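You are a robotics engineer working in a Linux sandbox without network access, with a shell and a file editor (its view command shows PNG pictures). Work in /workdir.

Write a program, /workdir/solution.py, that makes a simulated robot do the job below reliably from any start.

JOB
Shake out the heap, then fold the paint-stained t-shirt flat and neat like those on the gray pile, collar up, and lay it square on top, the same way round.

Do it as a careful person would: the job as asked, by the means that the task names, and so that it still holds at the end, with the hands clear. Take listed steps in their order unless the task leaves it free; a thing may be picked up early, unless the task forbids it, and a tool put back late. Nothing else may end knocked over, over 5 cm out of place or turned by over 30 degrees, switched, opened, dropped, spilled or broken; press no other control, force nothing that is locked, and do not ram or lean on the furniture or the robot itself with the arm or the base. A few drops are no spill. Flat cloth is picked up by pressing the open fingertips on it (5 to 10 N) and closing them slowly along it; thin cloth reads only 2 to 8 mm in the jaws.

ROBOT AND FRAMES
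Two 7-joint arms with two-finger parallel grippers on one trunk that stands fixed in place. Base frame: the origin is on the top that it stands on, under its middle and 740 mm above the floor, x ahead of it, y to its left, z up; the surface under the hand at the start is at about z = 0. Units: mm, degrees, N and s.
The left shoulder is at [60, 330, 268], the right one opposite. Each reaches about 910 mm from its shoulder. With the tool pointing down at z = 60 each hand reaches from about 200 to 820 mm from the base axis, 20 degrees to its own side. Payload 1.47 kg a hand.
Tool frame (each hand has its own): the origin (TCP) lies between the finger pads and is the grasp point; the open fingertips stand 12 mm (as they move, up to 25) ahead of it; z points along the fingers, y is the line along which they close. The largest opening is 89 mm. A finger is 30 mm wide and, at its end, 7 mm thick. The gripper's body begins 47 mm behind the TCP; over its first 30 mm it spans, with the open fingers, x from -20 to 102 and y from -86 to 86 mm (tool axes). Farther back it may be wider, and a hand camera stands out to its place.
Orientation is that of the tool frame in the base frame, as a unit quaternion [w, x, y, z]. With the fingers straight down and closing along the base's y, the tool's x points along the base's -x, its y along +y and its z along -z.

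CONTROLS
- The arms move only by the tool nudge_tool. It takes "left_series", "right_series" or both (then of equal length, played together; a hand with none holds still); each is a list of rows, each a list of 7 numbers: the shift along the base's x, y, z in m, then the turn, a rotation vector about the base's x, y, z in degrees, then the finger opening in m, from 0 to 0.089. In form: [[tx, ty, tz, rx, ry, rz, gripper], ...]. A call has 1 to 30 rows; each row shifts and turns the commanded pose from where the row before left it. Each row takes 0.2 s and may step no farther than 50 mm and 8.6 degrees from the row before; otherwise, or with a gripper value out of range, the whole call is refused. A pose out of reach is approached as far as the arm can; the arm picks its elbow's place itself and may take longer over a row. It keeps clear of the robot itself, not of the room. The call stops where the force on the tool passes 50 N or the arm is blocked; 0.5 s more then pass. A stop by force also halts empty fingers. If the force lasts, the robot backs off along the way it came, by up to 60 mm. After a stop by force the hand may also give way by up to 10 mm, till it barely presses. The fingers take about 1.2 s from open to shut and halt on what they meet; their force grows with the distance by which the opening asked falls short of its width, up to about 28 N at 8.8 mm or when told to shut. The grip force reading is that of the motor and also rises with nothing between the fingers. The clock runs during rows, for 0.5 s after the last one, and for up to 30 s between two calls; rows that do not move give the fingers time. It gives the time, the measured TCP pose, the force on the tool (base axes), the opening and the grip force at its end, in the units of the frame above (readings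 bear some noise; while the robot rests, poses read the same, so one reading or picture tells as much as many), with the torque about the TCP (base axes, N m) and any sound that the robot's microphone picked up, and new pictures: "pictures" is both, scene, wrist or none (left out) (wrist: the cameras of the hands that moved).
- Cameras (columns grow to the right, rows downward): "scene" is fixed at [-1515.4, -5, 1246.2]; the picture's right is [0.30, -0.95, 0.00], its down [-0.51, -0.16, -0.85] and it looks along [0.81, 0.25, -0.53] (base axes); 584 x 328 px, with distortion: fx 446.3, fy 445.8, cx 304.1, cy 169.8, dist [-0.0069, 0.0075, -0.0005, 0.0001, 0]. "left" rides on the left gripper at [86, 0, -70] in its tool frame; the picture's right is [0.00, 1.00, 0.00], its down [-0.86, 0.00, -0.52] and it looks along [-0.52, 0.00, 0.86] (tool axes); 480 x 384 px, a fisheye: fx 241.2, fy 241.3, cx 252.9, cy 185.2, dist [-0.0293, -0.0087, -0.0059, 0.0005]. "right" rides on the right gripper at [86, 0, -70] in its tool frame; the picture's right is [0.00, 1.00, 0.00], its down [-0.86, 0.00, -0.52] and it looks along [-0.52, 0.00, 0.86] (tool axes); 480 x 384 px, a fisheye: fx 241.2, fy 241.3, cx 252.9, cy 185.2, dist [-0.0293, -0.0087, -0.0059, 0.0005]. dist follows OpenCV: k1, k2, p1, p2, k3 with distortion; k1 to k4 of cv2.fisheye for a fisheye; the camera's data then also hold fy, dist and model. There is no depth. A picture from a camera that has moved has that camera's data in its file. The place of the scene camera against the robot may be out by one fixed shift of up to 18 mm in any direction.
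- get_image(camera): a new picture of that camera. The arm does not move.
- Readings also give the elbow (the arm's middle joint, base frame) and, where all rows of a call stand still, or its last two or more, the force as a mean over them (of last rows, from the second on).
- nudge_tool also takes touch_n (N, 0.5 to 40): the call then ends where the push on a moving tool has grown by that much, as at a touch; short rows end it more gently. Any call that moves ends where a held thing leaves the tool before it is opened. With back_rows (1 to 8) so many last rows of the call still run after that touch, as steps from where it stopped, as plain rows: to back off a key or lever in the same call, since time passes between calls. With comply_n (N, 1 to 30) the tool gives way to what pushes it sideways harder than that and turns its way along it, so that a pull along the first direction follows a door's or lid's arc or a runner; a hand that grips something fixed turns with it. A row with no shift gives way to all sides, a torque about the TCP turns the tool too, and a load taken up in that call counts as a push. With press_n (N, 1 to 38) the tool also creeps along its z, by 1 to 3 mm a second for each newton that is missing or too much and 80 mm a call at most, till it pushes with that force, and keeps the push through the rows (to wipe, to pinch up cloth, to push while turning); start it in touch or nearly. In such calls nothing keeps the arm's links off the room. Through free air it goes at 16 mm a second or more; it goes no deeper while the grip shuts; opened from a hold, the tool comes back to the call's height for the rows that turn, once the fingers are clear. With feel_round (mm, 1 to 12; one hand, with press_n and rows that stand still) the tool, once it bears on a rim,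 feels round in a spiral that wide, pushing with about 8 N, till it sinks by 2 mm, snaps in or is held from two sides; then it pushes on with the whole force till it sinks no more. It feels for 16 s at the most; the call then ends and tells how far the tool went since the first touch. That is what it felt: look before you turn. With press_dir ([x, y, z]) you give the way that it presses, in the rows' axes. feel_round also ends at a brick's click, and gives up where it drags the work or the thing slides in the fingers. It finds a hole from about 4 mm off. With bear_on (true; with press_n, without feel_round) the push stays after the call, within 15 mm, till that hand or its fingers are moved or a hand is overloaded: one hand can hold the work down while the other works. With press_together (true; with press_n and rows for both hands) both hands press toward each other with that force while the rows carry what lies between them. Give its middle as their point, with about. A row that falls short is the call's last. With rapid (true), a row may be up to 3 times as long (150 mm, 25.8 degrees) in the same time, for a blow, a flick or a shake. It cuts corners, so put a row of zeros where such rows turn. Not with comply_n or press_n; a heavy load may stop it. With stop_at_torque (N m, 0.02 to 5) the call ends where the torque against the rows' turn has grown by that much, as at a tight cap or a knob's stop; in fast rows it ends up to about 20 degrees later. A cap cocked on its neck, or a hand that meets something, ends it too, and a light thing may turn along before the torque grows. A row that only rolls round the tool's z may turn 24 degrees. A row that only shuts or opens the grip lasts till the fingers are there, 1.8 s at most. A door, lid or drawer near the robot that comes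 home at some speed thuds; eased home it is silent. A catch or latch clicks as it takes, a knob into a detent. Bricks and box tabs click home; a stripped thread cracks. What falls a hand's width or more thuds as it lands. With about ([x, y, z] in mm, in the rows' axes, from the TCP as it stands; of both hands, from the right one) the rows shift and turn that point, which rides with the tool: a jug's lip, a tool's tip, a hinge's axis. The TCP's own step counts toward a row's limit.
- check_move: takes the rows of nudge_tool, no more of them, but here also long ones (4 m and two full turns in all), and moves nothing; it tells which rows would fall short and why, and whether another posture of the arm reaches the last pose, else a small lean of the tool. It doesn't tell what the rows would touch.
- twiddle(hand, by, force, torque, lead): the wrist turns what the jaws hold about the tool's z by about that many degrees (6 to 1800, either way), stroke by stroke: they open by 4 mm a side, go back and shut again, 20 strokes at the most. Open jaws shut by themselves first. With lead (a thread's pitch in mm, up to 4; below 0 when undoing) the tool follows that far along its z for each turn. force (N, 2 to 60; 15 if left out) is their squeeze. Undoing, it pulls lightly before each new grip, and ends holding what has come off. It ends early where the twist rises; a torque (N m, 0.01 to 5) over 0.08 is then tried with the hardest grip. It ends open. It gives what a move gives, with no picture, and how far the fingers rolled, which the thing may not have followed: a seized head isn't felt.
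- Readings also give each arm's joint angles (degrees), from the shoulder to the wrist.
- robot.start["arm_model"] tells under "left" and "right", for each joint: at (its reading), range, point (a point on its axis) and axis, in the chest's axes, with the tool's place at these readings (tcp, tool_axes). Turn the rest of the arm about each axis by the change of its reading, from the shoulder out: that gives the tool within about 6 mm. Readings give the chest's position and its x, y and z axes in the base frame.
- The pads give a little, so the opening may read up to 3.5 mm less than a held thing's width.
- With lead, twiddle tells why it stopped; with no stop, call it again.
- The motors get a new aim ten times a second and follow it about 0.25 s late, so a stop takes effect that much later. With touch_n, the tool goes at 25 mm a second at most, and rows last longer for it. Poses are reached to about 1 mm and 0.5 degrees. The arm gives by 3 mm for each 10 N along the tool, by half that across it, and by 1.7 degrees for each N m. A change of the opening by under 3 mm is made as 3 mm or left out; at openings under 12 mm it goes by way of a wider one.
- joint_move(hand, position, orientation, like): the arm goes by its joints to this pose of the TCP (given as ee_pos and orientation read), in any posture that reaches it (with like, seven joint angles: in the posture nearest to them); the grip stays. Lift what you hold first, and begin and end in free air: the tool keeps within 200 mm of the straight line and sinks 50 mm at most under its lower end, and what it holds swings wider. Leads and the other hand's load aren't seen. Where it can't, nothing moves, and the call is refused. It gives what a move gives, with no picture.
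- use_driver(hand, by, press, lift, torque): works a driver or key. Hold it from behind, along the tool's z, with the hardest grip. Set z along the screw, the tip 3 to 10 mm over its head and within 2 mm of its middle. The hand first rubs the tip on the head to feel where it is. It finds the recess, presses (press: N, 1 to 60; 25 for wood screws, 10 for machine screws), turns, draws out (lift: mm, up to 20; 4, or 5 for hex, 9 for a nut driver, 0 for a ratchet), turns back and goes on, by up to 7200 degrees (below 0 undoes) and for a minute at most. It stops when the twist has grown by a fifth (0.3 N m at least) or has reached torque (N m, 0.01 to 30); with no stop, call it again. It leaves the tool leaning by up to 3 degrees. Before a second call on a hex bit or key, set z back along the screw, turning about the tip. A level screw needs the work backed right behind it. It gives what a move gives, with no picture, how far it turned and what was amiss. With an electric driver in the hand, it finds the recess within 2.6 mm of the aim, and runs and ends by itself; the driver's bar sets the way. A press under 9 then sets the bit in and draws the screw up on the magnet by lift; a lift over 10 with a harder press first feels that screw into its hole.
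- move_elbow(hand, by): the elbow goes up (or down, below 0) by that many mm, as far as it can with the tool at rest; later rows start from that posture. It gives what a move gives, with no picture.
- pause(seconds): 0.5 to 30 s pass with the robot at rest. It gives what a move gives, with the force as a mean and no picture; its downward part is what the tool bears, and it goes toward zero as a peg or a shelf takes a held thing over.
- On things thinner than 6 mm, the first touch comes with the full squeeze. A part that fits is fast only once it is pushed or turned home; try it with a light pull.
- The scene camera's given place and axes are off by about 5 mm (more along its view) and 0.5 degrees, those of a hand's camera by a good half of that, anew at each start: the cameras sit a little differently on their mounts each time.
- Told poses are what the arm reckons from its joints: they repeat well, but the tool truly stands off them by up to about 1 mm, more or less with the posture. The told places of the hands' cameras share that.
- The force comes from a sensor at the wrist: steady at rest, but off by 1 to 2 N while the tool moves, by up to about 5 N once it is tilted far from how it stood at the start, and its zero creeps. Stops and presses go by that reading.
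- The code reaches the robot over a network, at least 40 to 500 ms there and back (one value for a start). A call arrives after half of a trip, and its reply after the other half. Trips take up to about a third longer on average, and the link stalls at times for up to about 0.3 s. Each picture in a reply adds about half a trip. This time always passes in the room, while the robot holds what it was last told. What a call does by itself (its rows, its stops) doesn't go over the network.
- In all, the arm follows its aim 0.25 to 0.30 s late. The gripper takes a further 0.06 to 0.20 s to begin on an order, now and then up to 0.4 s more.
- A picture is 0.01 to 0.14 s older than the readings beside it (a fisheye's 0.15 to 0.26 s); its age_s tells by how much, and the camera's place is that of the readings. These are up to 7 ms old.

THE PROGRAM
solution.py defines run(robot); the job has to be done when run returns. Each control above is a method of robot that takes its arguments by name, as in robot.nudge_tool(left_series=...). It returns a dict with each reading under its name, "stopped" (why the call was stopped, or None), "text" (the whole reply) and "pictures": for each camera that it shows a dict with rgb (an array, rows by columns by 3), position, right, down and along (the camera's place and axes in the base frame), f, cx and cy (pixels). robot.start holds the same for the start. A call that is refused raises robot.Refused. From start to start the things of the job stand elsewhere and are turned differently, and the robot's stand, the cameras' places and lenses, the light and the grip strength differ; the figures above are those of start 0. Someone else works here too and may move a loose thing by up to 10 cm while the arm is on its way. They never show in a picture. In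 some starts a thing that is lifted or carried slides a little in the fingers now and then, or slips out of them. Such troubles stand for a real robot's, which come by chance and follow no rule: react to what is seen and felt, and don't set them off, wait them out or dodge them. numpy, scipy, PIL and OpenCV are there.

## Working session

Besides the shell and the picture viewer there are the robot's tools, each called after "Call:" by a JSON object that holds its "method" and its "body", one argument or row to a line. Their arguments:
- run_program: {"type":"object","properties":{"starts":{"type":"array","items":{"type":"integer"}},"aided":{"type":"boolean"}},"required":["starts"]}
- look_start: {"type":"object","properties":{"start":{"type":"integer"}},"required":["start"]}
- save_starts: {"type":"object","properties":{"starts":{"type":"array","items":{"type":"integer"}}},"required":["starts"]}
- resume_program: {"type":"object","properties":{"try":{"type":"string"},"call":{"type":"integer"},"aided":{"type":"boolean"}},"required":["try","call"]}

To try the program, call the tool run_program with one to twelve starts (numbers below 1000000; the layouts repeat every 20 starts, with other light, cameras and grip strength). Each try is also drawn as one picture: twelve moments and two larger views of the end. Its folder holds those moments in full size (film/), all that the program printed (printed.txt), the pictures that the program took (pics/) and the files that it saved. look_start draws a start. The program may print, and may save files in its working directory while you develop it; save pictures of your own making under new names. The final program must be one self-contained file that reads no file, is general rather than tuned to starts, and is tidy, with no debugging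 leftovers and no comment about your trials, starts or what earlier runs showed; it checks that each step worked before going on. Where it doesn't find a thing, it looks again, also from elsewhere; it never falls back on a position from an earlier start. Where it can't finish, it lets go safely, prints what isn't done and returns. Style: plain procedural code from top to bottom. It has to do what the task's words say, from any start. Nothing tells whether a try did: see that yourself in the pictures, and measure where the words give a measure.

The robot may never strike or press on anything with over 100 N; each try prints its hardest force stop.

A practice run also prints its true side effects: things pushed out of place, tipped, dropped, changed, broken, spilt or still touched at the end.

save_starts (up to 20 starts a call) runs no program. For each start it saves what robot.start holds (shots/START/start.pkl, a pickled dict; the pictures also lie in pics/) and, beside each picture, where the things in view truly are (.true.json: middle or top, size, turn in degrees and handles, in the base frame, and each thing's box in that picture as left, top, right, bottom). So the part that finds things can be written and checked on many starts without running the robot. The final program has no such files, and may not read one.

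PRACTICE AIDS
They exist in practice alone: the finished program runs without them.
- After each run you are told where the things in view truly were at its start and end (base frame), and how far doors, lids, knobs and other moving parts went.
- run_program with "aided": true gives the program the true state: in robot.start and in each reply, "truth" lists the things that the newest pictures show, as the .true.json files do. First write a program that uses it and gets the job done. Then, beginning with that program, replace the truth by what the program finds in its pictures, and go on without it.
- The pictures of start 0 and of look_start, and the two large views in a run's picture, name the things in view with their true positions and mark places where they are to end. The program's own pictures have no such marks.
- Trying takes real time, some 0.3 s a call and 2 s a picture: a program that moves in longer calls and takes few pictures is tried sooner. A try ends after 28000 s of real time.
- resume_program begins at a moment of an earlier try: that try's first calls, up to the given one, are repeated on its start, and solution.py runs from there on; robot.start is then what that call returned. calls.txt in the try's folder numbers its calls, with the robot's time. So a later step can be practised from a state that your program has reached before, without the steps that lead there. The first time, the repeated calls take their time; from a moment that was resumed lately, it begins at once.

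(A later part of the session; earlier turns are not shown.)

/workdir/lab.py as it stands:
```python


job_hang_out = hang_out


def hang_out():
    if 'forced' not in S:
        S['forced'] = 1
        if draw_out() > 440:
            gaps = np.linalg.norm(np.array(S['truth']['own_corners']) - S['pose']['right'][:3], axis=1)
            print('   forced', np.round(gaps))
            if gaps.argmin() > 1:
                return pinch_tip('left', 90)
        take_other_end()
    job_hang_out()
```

Call:
{"method": "run_program", "body": {
  "starts": [100,101,106,117,109,78,102,112,113,99,88,76],
  "aided": true
}}

```text
start 100: the program ran to its end; ended at 173 s after 88 calls; force stops 0; side effects: sh tee is still touched; picture: runs/028_start100/film.png
truly, at the start (base frame, mm): paint-stained t-shirt middle [230.0, 40.0, 40.0], its own corners (two of the hem, then the upper outer ends) [[167.0, -87.0, 2.0], [223.0, 41.0, 1.0], [291.0, -59.0, 2.0], [146.0, -16.0, 1.0]], the middle of its top edge [267.0, 177.0, 2.0], 13% lying open; folded gray t-shirt middle [423.0, 487.0, 38.0], turned 80.0 degrees
truly, at the end (base frame, mm): paint-stained t-shirt middle [328.0, -56.0, 21.0], its own corners (two of the hem, then the upper outer ends) [[442.0, -64.0, 7.0], [323.0, -365.0, 138.0], [549.0, -196.0, 8.0], [323.0, 295.0, 9.0]], the middle of its top edge [423.0, 136.0, 2.0], 40% lying open
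29, 148, 2]] open 0.33 top 266.0 up
   ribs 38 56
   turn left 1 690 far 532.0
   truth #86 [[442, -61, 8], [323, -365, 138], [538, -214, 1], [323, 295, 9], [424, 142, 2]] open 0.42 top 161.0 up
   unwind left [ 58.4  -1.6 -14.4  81.2  -4.4  81.1  28.8]
[31.2 -1.8 12.1 81.6 -3.4 80.8 28.3]
TIME CAP

start 101: the program ran to its end; ended at 168 s after 87 calls; force stops 0; side effects: sh tee is still touched; picture: runs/028_start101/film.png
truly, at the start (base frame, mm): paint-stained t-shirt middle [230.0, 40.0, 40.0], its own corners (two of the hem, then the upper outer ends) [[289.0, -88.0, 2.0], [225.0, 35.0, 1.0], [346.0, 25.0, 2.0], [221.0, -61.0, 1.0]], the middle of its top edge [147.0, 155.0, 2.0], 13% lying open; folded gray t-shirt middle [412.0, 409.0, 38.0], turned 93.0 degrees; folded gray t-shirt middle [415.0, 412.0, 19.0], turned 92.0 degrees; shirt board middle [410.0, 413.0, 5.0], turned 93.0 degrees
truly, at the end (base frame, mm): paint-stained t-shirt middle [314.0, -85.0, 25.0], its own corners (two of the hem, then the upper outer ends) [[436.0, -91.0, 8.0], [325.0, -372.0, 150.0], [513.0, -221.0, 10.0], [315.0, 255.0, 12.0]], the middle of its top edge [377.0, 117.0, 2.0], 35% lying open
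 134, 2]] open 0.29 top 268.0 up
   ribs 38 232
   turn left 1 716 far 500.0
   truth #84 [[433, -88, 10], [325, -372, 150], [514, -226, 1], [315, 255, 12], [377, 117, 2]] open 0.36 top 180.0 up
   unwind left [ 57.8  -2.2 -13.7  82.1  -4.4  80.5  29.2]
[32.5 -2.2 10.8 82.1 -3.2 80.5 28.4]
TIME CAP

start 106: the program ran to its end; ended at 167 s after 77 calls; force stops 0; side effects: sh tee is still touched; picture: runs/028_start106/film.png
truly, at the start (base frame, mm): paint-stained t-shirt middle [230.0, 40.0, 40.0], its own corners (two of the hem, then the upper outer ends) [[268.0, -96.0, 2.0], [224.0, 36.0, 1.0], [342.0, 7.0, 2.0], [205.0, -58.0, 1.0]], the middle of its top edge [167.0, 167.0, 2.0], 13% lying open; folded gray t-shirt middle [428.0, 471.0, 38.0], turned 97.0 degrees; folded gray t-shirt middle [431.0, 474.0, 19.0], turned 96.0 degrees; shirt board middle [426.0, 474.0, 5.0], turned 96.0 degrees
truly, at the end (base frame, mm): paint-stained t-shirt middle [606.0, 29.0, 527.0], its own corners (two of the hem, then the upper outer ends) [[584.0, -44.0, 367.0], [590.0, -369.0, 688.0], [624.0, -87.0, 235.0], [601.0, 368.0, 679.0]], the middle of its top edge [613.0, 240.0, 367.0], 16% lying open
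1.   93.1  10.3]
   shut #74 t=160.3 wall=2953 | l [330, 162, 0] w=3.6 ff=28 F=[-1.1, 0.2, 6.1] | r [430, -410, 310] w=3.2 ff=27 F=[0.1, 0.1, -0.6]
gap 692 pull 0.4 #76 t=165.8 wall=3046 | l [600, 322, 680] w=3.6 ff=28 F=[0.2, -1.1, -0.6] | r [600, -370, 680] w=3.2 ff=28 F=[0.8, 0.5, -0.8]
TIME CAP

start 117: the program ran to its end; ended at 177 s after 87 calls; force stops 0; side effects: sh tee is still touched; picture: runs/028_start117/film.png
truly, at the start (base frame, mm): paint-stained t-shirt middle [230.0, 40.0, 40.0], its own corners (two of the hem, then the upper outer ends) [[316.0, -72.0, 2.0], [226.0, 34.0, 1.0], [346.0, 51.0, 2.0], [243.0, -60.0, 1.0]], the middle of its top edge [124.0, 134.0, 2.0], 13% lying open; folded gray t-shirt middle [441.0, 502.0, 38.0], turned 79.0 degrees; folded gray t-shirt middle [444.0, 505.0, 19.0], turned 78.0 degrees; shirt board middle [440.0, 506.0, 5.0], turned 78.0 degrees
truly, at the end (base frame, mm): paint-stained t-shirt middle [596.0, -202.0, 399.0], its own corners (two of the hem, then the upper outer ends) [[551.0, -399.0, 248.0], [603.0, -371.0, 675.0], [599.0, -37.0, 675.0], [608.0, -117.0, 36.0]], the middle of its top edge [482.0, -52.0, 370.0], 11% lying open
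ribs 39 14
   turn left 1 725 far 540.0
   truth #84 [[435, -67, 10], [328, -370, 147], [551, -182, 1], [318, 303, 10], [419, 166, 2]] open 0.43 top 178.0 up
   shut #86 t=172.3 wall=3006 | l [534, -170, 0] w=3.6 ff=28 F=[-0.6, -0.4, 2.9] | r [330, -370, 150] w=3.6 ff=28 F=[0.2, 0.2, -0.3]
TIME CAP

start 109: the program ran to its end; ended at 184 s after 84 calls; force stops 0; side effects: sh tee is still touched; picture: runs/028_start109/film.png
truly, at the start (base frame, mm): paint-stained t-shirt middle [230.0, 40.0, 40.0], its own corners (two of the hem, then the upper outer ends) [[211.0, 180.0, 2.0], [236.0, 44.0, 1.0], [124.0, 89.0, 2.0], [268.0, 134.0, 1.0]], the middle of its top edge [275.0, -94.0, 2.0], 13% lying open; folded gray t-shirt middle [463.0, 458.0, 38.0], turned 94.0 degrees; folded gray t-shirt middle [465.0, 461.0, 19.0], turned 92.0 degrees
truly, at the end (base frame, mm): paint-stained t-shirt middle [597.0, -161.0, 463.0], its own corners (two of the hem, then the upper outer ends) [[700.0, -209.0, 274.0], [591.0, -373.0, 651.0], [541.0, -333.0, 213.0], [601.0, 103.0, 681.0]], the middle of its top edge [610.0, -2.0, 339.0], 18% lying open
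 [246, -88, 117]] open 0.3 top 438.0 down
   truth #81 [[483, -297, 22], [322, -377, 142], [272, 5, 15], [542, 41, 1], [191, -86, 2]] open 0.38 top 179.0 down
   shut #83 t=180.7 wall=2948 | l [540, 52, 0] w=4.8 ff=14 F=[-0.4, -1.6, 4.6] | r [340, -364, 150] w=4.3 ff=23 F=[-0.3, 0.0, -0.4]
TIME CAP

start 78: the program ran to its end; ended at 182 s after 73 calls; force stops 0; side effects: sh tee is still touched; picture: runs/028_start78/film.png
truly, at the start (base frame, mm): paint-stained t-shirt middle [230.0, 40.0, 40.0], its own corners (two of the hem, then the upper outer ends) [[178.0, 172.0, 2.0], [235.0, 45.0, 1.0], [115.0, 61.0, 2.0], [245.0, 140.0, 1.0]], the middle of its top edge [306.0, -79.0, 2.0], 13% lying open; folded gray t-shirt middle [445.0, 473.0, 38.0], turned 92.0 degrees; folded gray t-shirt middle [448.0, 476.0, 19.0], turned 90.0 degrees; shirt board middle [443.0, 476.0, 5.0], turned 91.0 degrees
truly, at the end (base frame, mm): paint-stained t-shirt middle [338.0, -8.0, 23.0], its own corners (two of the hem, then the upper outer ends) [[331.0, -370.0, 145.0], [425.0, -125.0, 12.0], [344.0, 308.0, 7.0], [506.0, -76.0, 13.0]], the middle of its top edge [332.0, 245.0, 2.0], 33% lying open
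 267, 14]] open 0.24 top 261.0 up
   ribs 121 14
   turn left 0 717 far 494.0
   truth #71 [[331, -370, 145], [415, -126, 13], [344, 308, 7], [512, -75, 9], [332, 245, 2]] open 0.33 top 169.0 up
   unwind left [ 55.3  -1.9 -11.3  81.8  -4.   80.7  28.6]
[28.5 -2.1 14.5 82.1 -2.8 80.5 28. ]
TIME CAP

start 102: the program ran to its end; ended at 179 s after 74 calls; force stops 0; side effects: sh tee is still touched; picture: runs/028_start102/film.png
truly, at the start (base frame, mm): paint-stained t-shirt middle [230.0, 40.0, 40.0], its own corners (two of the hem, then the upper outer ends) [[118.0, 126.0, 2.0], [232.0, 47.0, 1.0], [121.0, 0.0, 2.0], [191.0, 134.0, 1.0]], the middle of its top edge [357.0, -23.0, 2.0], 13% lying open; folded gray t-shirt middle [413.0, 337.0, 38.0], turned 98.0 degrees; folded gray t-shirt middle [415.0, 340.0, 19.0], turned 97.0 degrees; shirt board middle [411.0, 340.0, 5.0], turned 98.0 degrees
truly, at the end (base frame, mm): paint-stained t-shirt middle [318.0, 3.0, 133.0], its own corners (two of the hem, then the upper outer ends) [[260.0, -48.0, 75.0], [341.0, -362.0, 239.0], [305.0, 23.0, 4.0], [463.0, 222.0, 52.0]], the middle of its top edge [301.0, 287.0, 225.0], 21% lying open; folded gray t-shirt middle [413.0, 337.0, 38.0], turned 98.0 degrees; folded gray t-shirt middle [415.0, 340.0, 19.0], turned 97.0 degrees; shirt board middle [411.0, 340.0, 5.0], turned 98.0 degrees
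1 ff=28 F=[0.4, 2.0, -0.8]
gap 673 pull 2.0 #71 t=173.3 wall=2964 | l [600, 303, 680] w=2.7 ff=5 F=[0.0, -3.2, -1.1] | r [600, -370, 680] w=4.1 ff=28 F=[0.5, 2.8, -0.7]
   truth #73 [[553, -46, 516], [609, -361, 686], [564, 27, 388], [602, 247, 374], [601, 288, 670]] open 0.16 top 698.0 up
TIME CAP

start 112: the program ran to its end; ended at 167 s after 77 calls; force stops 0; side effects: sh tee is still touched; picture: runs/028_start112/film.png
truly, at the start (base frame, mm): paint-stained t-shirt middle [230.0, 40.0, 40.0], its own corners (two of the hem, then the upper outer ends) [[176.0, -91.0, 2.0], [223.0, 40.0, 1.0], [298.0, -55.0, 2.0], [150.0, -22.0, 1.0]], the middle of its top edge [258.0, 179.0, 2.0], 13% lying open; folded gray t-shirt middle [428.0, 362.0, 38.0], turned 87.0 degrees; folded gray t-shirt middle [431.0, 365.0, 19.0], turned 86.0 degrees; shirt board middle [426.0, 366.0, 5.0], turned 87.0 degrees
truly, at the end (base frame, mm): paint-stained t-shirt middle [603.0, 41.0, 473.0], its own corners (two of the hem, then the upper outer ends) [[665.0, -249.0, 575.0], [558.0, -238.0, 273.0], [559.0, 242.0, 214.0], [644.0, 173.0, 367.0]], the middle of its top edge [606.0, 153.0, 553.0], 10% lying open
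0.3]
gap 479 pull 1.0 #75 t=164.2 wall=3028 | l [600, 210, 620] w=6.3 ff=17 F=[0.3, -1.9, -1.3] | r [600, -269, 620] w=5.9 ff=16 F=[-0.2, 1.6, 0.1]
gap 486 pull 1.6 #76 t=165.3 wall=3048 | l [600, 217, 620] w=6.3 ff=17 F=[0.2, -2.4, -1.0] | r [600, -269, 620] w=5.9 ff=16 F=[-0.1, 2.2, 0.2]
TIME CAP

start 113: the program ran to its end; ended at 162 s after 83 calls; force stops 0; side effects: sh tee is still touched; picture: runs/028_start113/film.png
truly, at the start (base frame, mm): paint-stained t-shirt middle [230.0, 40.0, 40.0], its own corners (two of the hem, then the upper outer ends) [[365.0, -1.0, 2.0], [231.0, 33.0, 1.0], [318.0, 116.0, 2.0], [299.0, -34.0, 1.0]], the middle of its top edge [89.0, 55.0, 2.0], 13% lying open; folded gray t-shirt middle [440.0, 365.0, 38.0], turned 104.0 degrees; folded gray t-shirt middle [442.0, 368.0, 19.0], turned 103.0 degrees; shirt board middle [438.0, 368.0, 5.0], turned 104.0 degrees
truly, at the end (base frame, mm): paint-stained t-shirt middle [331.0, -43.0, 26.0], its own corners (two of the hem, then the upper outer ends) [[353.0, -355.0, 166.0], [402.0, -96.0, 6.0], [322.0, 271.0, 55.0], [547.0, -179.0, 1.0]], the middle of its top edge [431.0, 168.0, 2.0], 38% lying open
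-0.8]
   truth #79 [[602, -353, 706], [607, -85, 376], [601, 356, 680], [575, -166, 207], [619, 182, 349]] open 0.13 top 710.0 up
   truth #81 [[351, -355, 258], [400, -88, 6], [300, 357, 238], [544, -177, 1], [442, 177, 3]] open 0.34 top 270.0 up
   ribs 34 33
   turn left 1 727 far 542.0
TIME CAP

start 99: the program ran to its end; ended at 169 s after 80 calls; force stops 0; side effects: sh tee is still touched; picture: runs/028_start99/film.png
truly, at the start (base frame, mm): paint-stained t-shirt middle [230.0, 40.0, 40.0], its own corners (two of the hem, then the upper outer ends) [[103.0, -22.0, 2.0], [225.0, 45.0, 1.0], [217.0, -76.0, 2.0], [129.0, 47.0, 1.0]], the middle of its top edge [343.0, 125.0, 2.0], 13% lying open; folded gray t-shirt middle [405.0, 369.0, 38.0], turned 99.0 degrees; folded gray t-shirt middle [407.0, 372.0, 19.0], turned 98.0 degrees; shirt board middle [403.0, 372.0, 5.0], turned 98.0 degrees
truly, at the end (base frame, mm): paint-stained t-shirt middle [308.0, -188.0, 26.0], its own corners (two of the hem, then the upper outer ends) [[307.0, -397.0, 150.0], [462.0, -456.0, 20.0], [539.0, -5.0, 13.0], [261.0, 6.0, 21.0]], the middle of its top edge [191.0, -143.0, 2.0], 38% lying open; folded gray t-shirt middle [415.0, 365.0, 38.0], turned 102.0 degrees; folded gray t-shirt middle [407.0, 372.0, 19.0], turned 98.0 degrees; shirt board middle [403.0, 372.0, 5.0], turned 98.0 degrees
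 20], [540, -15, 1], [223, 28, 437], [257, -143, 121]] open 0.33 top 443.0 up
   truth #77 [[307, -397, 150], [462, -456, 20], [539, -15, 1], [256, 7, 22], [187, -142, 2]] open 0.38 top 172.0 up
   unwind left [ 81.3  -2.6 -36.3  81.9  -5.8  80.9  29.6]
[29.6 -2.4 13.5 82.4 -3.1 80.3 28.1]
TIME CAP

start 88: the program ran to its end; ended at 194 s after 96 calls; force stops 0; side effects: sh tee is still touched; picture: runs/028_start88/film.png
truly, at the start (base frame, mm): paint-stained t-shirt middle [230.0, 40.0, 40.0], its own corners (two of the hem, then the upper outer ends) [[98.0, 90.0, 2.0], [230.0, 47.0, 1.0], [137.0, -30.0, 2.0], [166.0, 118.0, 1.0]], the middle of its top edge [370.0, 16.0, 2.0], 13% lying open; folded gray t-shirt middle [402.0, 485.0, 38.0], turned 71.0 degrees; folded gray t-shirt middle [406.0, 487.0, 19.0], turned 70.0 degrees; shirt board middle [401.0, 489.0, 5.0], turned 71.0 degrees
truly, at the end (base frame, mm): paint-stained t-shirt middle [367.0, -76.0, 10.0], its own corners (two of the hem, then the upper outer ends) [[379.0, -384.0, 3.0], [560.0, -341.0, 24.0], [617.0, 108.0, 10.0], [337.0, 134.0, 10.0]], the middle of its top edge [273.0, -37.0, 2.0], 52% lying open; folded gray t-shirt middle [402.0, 485.0, 38.0], turned 71.0 degrees; folded gray t-shirt middle [406.0, 487.0, 19.0], turned 70.0 degrees; shirt board middle [401.0, 489.0, 5.0], turned 71.0 degrees
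 5.3]
   truth #81 [[379, -384, 4], [560, -341, 24], [617, 102, 1], [337, 132, 10], [269, -38, 2]] open 0.53 top 57.0 up
   ribs 99 386
   flat fit [ 365. -418.  101.] 25760.0 stains 464.0 layout [ 412. -430.  101.]
A step failed: the shirt does not lie flat
pile [413. 482. -18. 356. 281.]
TIME CAP

start 76: the program ran to its end; ended at 182 s after 82 calls; force stops 0; side effects: sh tee is still touched; picture: runs/028_start76/film.png
truly, at the start (base frame, mm): paint-stained t-shirt middle [230.0, 40.0, 40.0], its own corners (two of the hem, then the upper outer ends) [[265.0, 177.0, 2.0], [237.0, 41.0, 1.0], [150.0, 125.0, 2.0], [301.0, 112.0, 1.0]], the middle of its top edge [222.0, -101.0, 2.0], 13% lying open; folded gray t-shirt middle [421.0, 404.0, 38.0], turned 92.0 degrees; folded gray t-shirt middle [424.0, 408.0, 19.0], turned 91.0 degrees; shirt board middle [419.0, 408.0, 5.0], turned 91.0 degrees
truly, at the end (base frame, mm): paint-stained t-shirt middle [594.0, -106.0, 523.0], its own corners (two of the hem, then the upper outer ends) [[601.0, 306.0, 680.0], [585.0, 171.0, 256.0], [526.0, -341.0, 309.0], [632.0, -174.0, 459.0]], the middle of its top edge [605.0, -365.0, 683.0], 11% lying open
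 -1.6]
gap 645 pull 1.0 #79 t=178.2 wall=2960 | l [600, 275, 680] w=3.5 ff=28 F=[-0.8, -0.9, 1.6] | r [600, -370, 680] w=4.3 ff=4 F=[0.6, 0.4, -1.8]
gap 667 pull 2.4 #80 t=179.2 wall=2974 | l [600, 297, 680] w=3.5 ff=29 F=[-0.9, -2.0, 2.4] | r [600, -370, 680] w=4.3 ff=5 F=[0.6, 1.8, -1.6]
TIME CAP
```

```bash
cd /workdir; python sm.py runs/028_start* | cut -c1-520; python rd.py runs/028_start* | cut -c1-210
```

```text
===== runs/028_start100
p#11@14:l6.4 p#18@40:r5.2 D532 p#26@63:l6.8 G741(1.7) rb137/208 Tl0(far622) p#40@89:l3.6 G692(2.1) rb179/240 Tl1(far602) p#54@117:r6.4 G470(1.5) HELD [ 380. -475. 99.] 12660.0 15236.0 rb100/613 Tl0(far666) p#71@145:l4.8 G690(1.9) rb38/56 Tl1(far532)
===== runs/028_start101
p#10@14:l8.4 p#17@36:r5.1 D464 p#26@56:l4.1 G660(1.8) rb132/287 Tl0(far558) p#40@82:l3.5 G604(2.6) rb177/217 Tl1(far604) p#54@106:r4.3 G475(2.1) HELD [ 359. -490. 98.] 13508.0 13436.0 rb98/241 Tl0(far660) p#71@137:l4.3 G716(1.7) rb38/232 Tl1(far500)
===== runs/028_start102
p#11@15:l8.5 p#18@38:r4.4 D558 p#27@68:r6.1 D522 p#35@88:l4.8 G669(2.4) rb0/0 Tt0(far288) p#50@120:r5.4 D408 p#59@144:r4.1 D504 p#67@166:l3.7 G673(2.0)
===== runs/028_start106
p#11@15:l12.1 p#18@36:r3.2 D464 p#26@59:l6.5 G684(2.1) rb0/0 Tt0(far332) p#42@88:r3.2 D582 p#50@112:l6.5 G696(2.7) rb0/0 Tt0(far416) p#65@140:r3.2 D594 p#74@160:l3.6 G692(0.4)
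===== runs/028_start109
p#12@17:l38.4 p#16@27:l8.9 p#23@55:r6.0 D602 p#32@83:r3.6 D536 p#41@107:l4.8 G702(1.7) rb135/172 Tl0(far566) p#54@131:l4.3 G629(1.7) rb179/229 Tl1(far588) p#67@153:r4.8 G432(1.5) HELD [ 385. -521. 101.] 16540.0 24092.0 rb95/177 Tl0(far666) p#83@180:l4.8
===== runs/028_start112
p#10@16:l6.6 p#17@41:r3.8 D528 p#25@61:l4.9 G675(1.7) rb134/370 Tl0(far638) p#37@90:l5.9 G705(2.7) rb176/141 Tl1(far590) p#52@117:r6.3 G486(2.1) HELD [ 318. -570. 91.] 8192.0 17740.0 rb87/249 
  FLAT [ 341. -626. 97.] 13976.0 stains 0.0  hem top 154.0 642 159.0 p#70@155:l6.6/r6.3 G486(1.6)
===== runs/028_start113
p#11@15:l4.4 p#18@38:r11.2 D444 p#26@57:l5.6 G580(2.4) rb130/328 Tl0(far542) p#38@82:l4.0 G538(1.5) rb179/118 Tl1(far486) p#51@108:r4.0 G498(1.6) HELD [ 321. -459. 93.] 12260.0 22896.0 rb96/358 Tl0(far666) p#70@141:l4.8 G727(1.8) rb34/33 Tl1(far542)
===== runs/028_start117
p#11@17:l4.4 p#18@44:r6.4 D446 p#26@63:l4.4 G653(1.7) rb131/198 Tl0(far538) p#39@88:l4.4 G562(1.6) rb1/120 Tl1(far628) p#53@117:r6.0 G506(2.0) HELD [ 385. -417. 101.] 9312.0 10684.0 rb101/373 Tl0(far646) p#72@147:l4.4 G725(1.4) rb39/14 Tl1(far540) p#86@172:l3.6
===== runs/028_start76
p#11@16:l32.0 p#15@28:l10.5 p#22@50:r3.9 D528 p#31@80:r4.3 D478 p#39@101:l5.1 G608(2.2) rb88/370 Tl0(far520) p#52@134:l4.3 G410(1.8) rb37/313 Tl1(far666) p#71@166:l3.9 G667(2.4)
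===== runs/028_start78
p#11@15:l36.5 p#15@26:l9.0 p#22@56:r3.2 D624 p#32@85:r6.1 D540 p#41@105:l6.1 G639(1.9) rb0/0 Tt0(far390) p#53@135:r5.8 D604 p#61@158:l3.5 G717(2.0) rb121/14 Tl0(far494)
===== runs/028_start88
p#11@17:l7.4 p#18@39:r4.3 D548 p#27@64:r4.3 D520 p#35@83:l4.7 G667(2.5) rb133/158 Tl0(far526) p#48@108:l4.7 G583(1.5) rb177/219 Tl1(far634) p#61@133:r3.5 G500(1.9) HELD [ 371. -428. 101.] 9416.0 13000.0 rb99/415 
  FLAT [ 366. -417. 101.] 26592.0 stains 472.0  hem top 3.0 509 0.0 p#79@166:l0.4/r2.0 rb99/386 
  FLAT [ 365. -418. 101.] 25760.0 stains 464.0  
 !!A step failed: the shirt does not lie flat

===== runs/028_start99
p#10@13:l11.5 p#17@39:r6.5 D554 p#27@69:r6.0 D560 p#35@87:l4.5 G699(1.9) rb137/248 Tl0(far560) p#48@112:l4.0 G666(2.1) rb178/319 Tl1(far616) p#61@134:r5.5 G429(1.5) HELD [ 331. -503. 94.] 17660.0 5876.0 rb96/337 Tl0(far666)
===== runs/028_start100
#33 gap 740  l(2.8) H2:50                r(4.0) S2:15                low S1(y473,d499) N(y135,d340) | rb137/208 Tleft0741far622.0
#47 gap 692  l(3.6) S1:17                r(4.0) S2:16                low H2(y575,d522) H1(y124,d515) | rb179/240 Tlength1692far602.0
#61 gap 469  l(3.6) S1:17                r(4.4) H2:10                low S2(y351,d639) H1(y10,d462) | HELD12660.0 15236.0 rb100/613 Tleft0470far666.0
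#81 gap 690  l(4.4) S2:9                 r(3.6) H2:15                low S1(y160,d441) N(y519,d337) | rb38/56 Tleft1690far532.0
===== runs/028_start101
#33 gap 660  l(4.1) H2:15                r(5.1) S2:24                low S1(y405,d417) H1(y410,d336) | rb132/287 Tleft0660far558.0
#47 gap 597  l(3.5) S1:11                r(4.9) S2:36                low H1(y40,d539) H2(y499,d527) | rb177/217 Tlength1597far604.0
#61 gap 474  l(3.5) S1:9                 r(4.3) H2:7                 low S2(y329,d628) H1(y27,d455) | HELD13508.0 13436.0 rb98/241 Tleft0475far660.0
#79 gap 716  l(4.3) S2:15                r(4.3) H2:6                 low S1(y149,d437) H1(y276,d333) | rb38/232 Tleft1716far500.0
===== runs/028_start102
#41 gap 668  l(4.4) H1:19,S2:44          r(4.4) S1:4                 low H2(y466,d250) N(y295,d163) | rb0/0 Ttangled0669far288.0
#73 gap 673  l(2.7) N:18                 r(4.1) H2:14                low S2(y617,d306) S1(y397,d292) | 
===== runs/028_start106
#34 gap 683  l(3.6) H2:18                r(3.2) S2:77                low H1(y461,d362) S1(y441,d183) | rb0/0 Ttangled0684far332.0
#56 gap 688  l(4.4) S1:7,N:92            r(2.7) H1:5                 low H2(y306,d328) S2(y391,d328) | rb0/0 Ttangled0689far416.0
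===== runs/028_start109
#47 gap 701  l(4.3) H2:12                r(4.1) S2:29                low S1(y468,d422) N(y130,d269) | rb135/172 Tleft0702far566.0
#60 gap 629  l(4.1) S1:14                r(3.6) S2:42                low H1(y99,d551) H2(y552,d518) | rb179/229 Tlength1629far588.0
#73 gap 432  l(4.1) S1:15                r(4.8) H2:28                low S2(y322,d628) H1(y31,d456) | HELD16540.0 24092.0 rb95/177 Tleft0432far666.0
===== runs/028_start112
#30 gap 674  l(4.5) H2:17                r(3.8) S2:26                low S1(y455,d496) N(y112,d335) | rb134/370 Tleft0675far638.0
#45 gap 697  l(5.2) S1:2                 r(3.8) S2:28                low H1(y126,d521) H2(y568,d519) | rb176/141 Tlength1698far590.0
#59 gap 485  l(4.9) S1:1                 r(6.3) H2:25                low S2(y298,d638) H1(y10,d418) | HELD8192.0 17740.0 FOLDED rb87/249
===== runs/028_start113
#31 gap 580  l(5.2) H1:24                r(9.2) S1:52                low S2(y363,d420) H2(y312,d282) | rb130/328 Tleft0580far542.0
#44 gap 538  l(4.0) S2:23                r(9.2) S1:50                low H1(y370,d502) H2(y131,d376) | rb179/118 Tlength1538far486.0
#59 gap 498  l(3.6) S2:20                r(4.0) H1:30                low S1(y379,d630) H2(y-38,d430) | HELD12260.0 22896.0 rb96/358 Tleft0498far666.0
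#79 gap 727  l(4.4) S1:1                 r(4.0) H1:31                low S2(y204,d473) N(y552,d331) | rb34/33 Tleft1727far542.0
===== runs/028_start117
#32 gap 652  l(4.4) H2:15                r(4.8) S2:53                low S1(y379,d444) H1(y445,d277) | rb131/198 Tleft0653far538.0
#46 gap 561  l(4.0) S1:12                r(4.4) S2:40                low H2(y472,d527) H1(y30,d520) | rb1/120 Tlength1562far628.0
#61 gap 505  l(3.6) S1:12                r(4.4) H2:5                 low S2(y391,d618) H1(y60,d446) | HELD9312.0 10684.0 rb101/373 Tleft0506far646.0
#79 gap 724  l(4.4) S2:7                 r(4.0) H2:5                 low S1(y193,d468) N(y544,d334) | rb39/14 Tleft1725far540.0
===== runs/028_start76
#45 gap 608  l(4.7) H1:23                r(4.7) N:2                  low S1(y57,d374) H2(y608,d331) | rb88/370 Tleft0608far520.0
#58 gap 410  l(2.0) S1:25                r(4.3) N:4                  low H1(y76,d679) H2(y362,d531) | rb37/313 Tleft1410far666.0
===== runs/028_start78
#45 gap 638  l(5.1) S1:11,H2:12          r(6.1) S2:7                 low H1(y411,d354) N(y353,d82) | rb0/0 Ttangled0639far390.0
#66 gap 716  l(3.2) S1:67                r(3.5) H1:5                 low S2(y312,d419) H2(y264,d299) | rb121/14 Tleft0717far494.0
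===== runs/028_start88
#40 gap 667  l(4.3) H1:21                r(4.3) S1:34                low S2(y455,d417) N(y112,d279) | rb133/158 Tleft0667far526.0
#54 gap 583  l(4.3) S2:16                r(3.9) S1:34                low H1(y501,d525) H2(y31,d496) | rb177/219 Tlength1583far634.0
#69 gap 500  l(3.9) S2:14                r(3.5) H1:3                 low S1(y378,d619) H2(y1,d447) | HELD9416.0 13000.0 FOLDED rb99/415
===== runs/028_start99
#40 gap 698  l(4.0) H1:16                r(6.5) S1:7                 low S2(y495,d456) N(y146,d324) | rb137/248 Tleft0699far560.0
#54 gap 666  l(4.0) S2:24                r(6.5) S1:9                 low H1(y559,d522) H2(y93,d502) | rb178/319 Tlength1666far616.0
#68 gap 429  l(4.0) S2:25                r(5.5) H1:3                 low S1(y317,d633) H2(y-33,d448) | HELD17660.0 5876.0 rb96/337 Tleft0429far666.0
```

```bash
cd /workdir; ls; wc -l lib.py arm.py see.py fit.py job.py lab.py dbg.py; cat b.sh; cat mm.py
```

```text
a1.py
act.py
arm.py
b.sh
dbg.py
dry.py
dry2.py
e.py
e007.py
e010.py
f1.py
f2.py
f3.py
f3b.py
f4.py
f5.py
fake.py
fall.sh
fit.py
ikm.py
jl.py
job.py
kin.py
lab.py
lib.py
lib0.py
mkstate.py
mm.py
mont.py
off.py
old
pics
pv.py
pv2.py
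pv3.py
pv4.py
pv5.py
pv6.py
r1.py
r2.py
r3.py
rd.py
rp.py
runs
sc.py
see.py
shots
show.py
sm.py
solution.py
start0
state.py
t1.py
t10.py
t11.py
t12.py
t13.py
t14.py
t15.py
t16.py
t17.py
t18.py
t19.py
t2.py
t20.py
t3.py
t4.py
t5.py
t6.py
t7.py
t8.py
t9.py
tmp
v
vis.py
  112 lib.py
  225 arm.py
  170 see.py
   57 fit.py
  646 job.py
   15 lab.py
   75 dbg.py
 1300 total
cat lib.py arm.py see.py fit.py job.py dbg.py "$@" > solution.py
"""python mm.py run:call:n ... : the next n maps from that call on"""
import sys,glob,os,cv2,numpy as np
ims=[]
for a in sys.argv[1:]:
    d,c,n=a.split(':'); F=[f for f in sorted(glob.glob('runs/%s/d*.png'%d)) if int(os.path.basename(f)[1:4])>=int(c)][:int(n)]
    for f in F:
        im=cv2.imread(f); cv2.putText(im,d[4:]+' '+os.path.basename(f),(2,314),0,0.5,(0,255,255),1); ims.append(im)
while len(ims)%2: ims.append(ims[0]*0)
cv2.imwrite('v/m.png',np.vstack([np.hstack(ims[i:i+2]) for i in range(0,len(ims),2)]))
```

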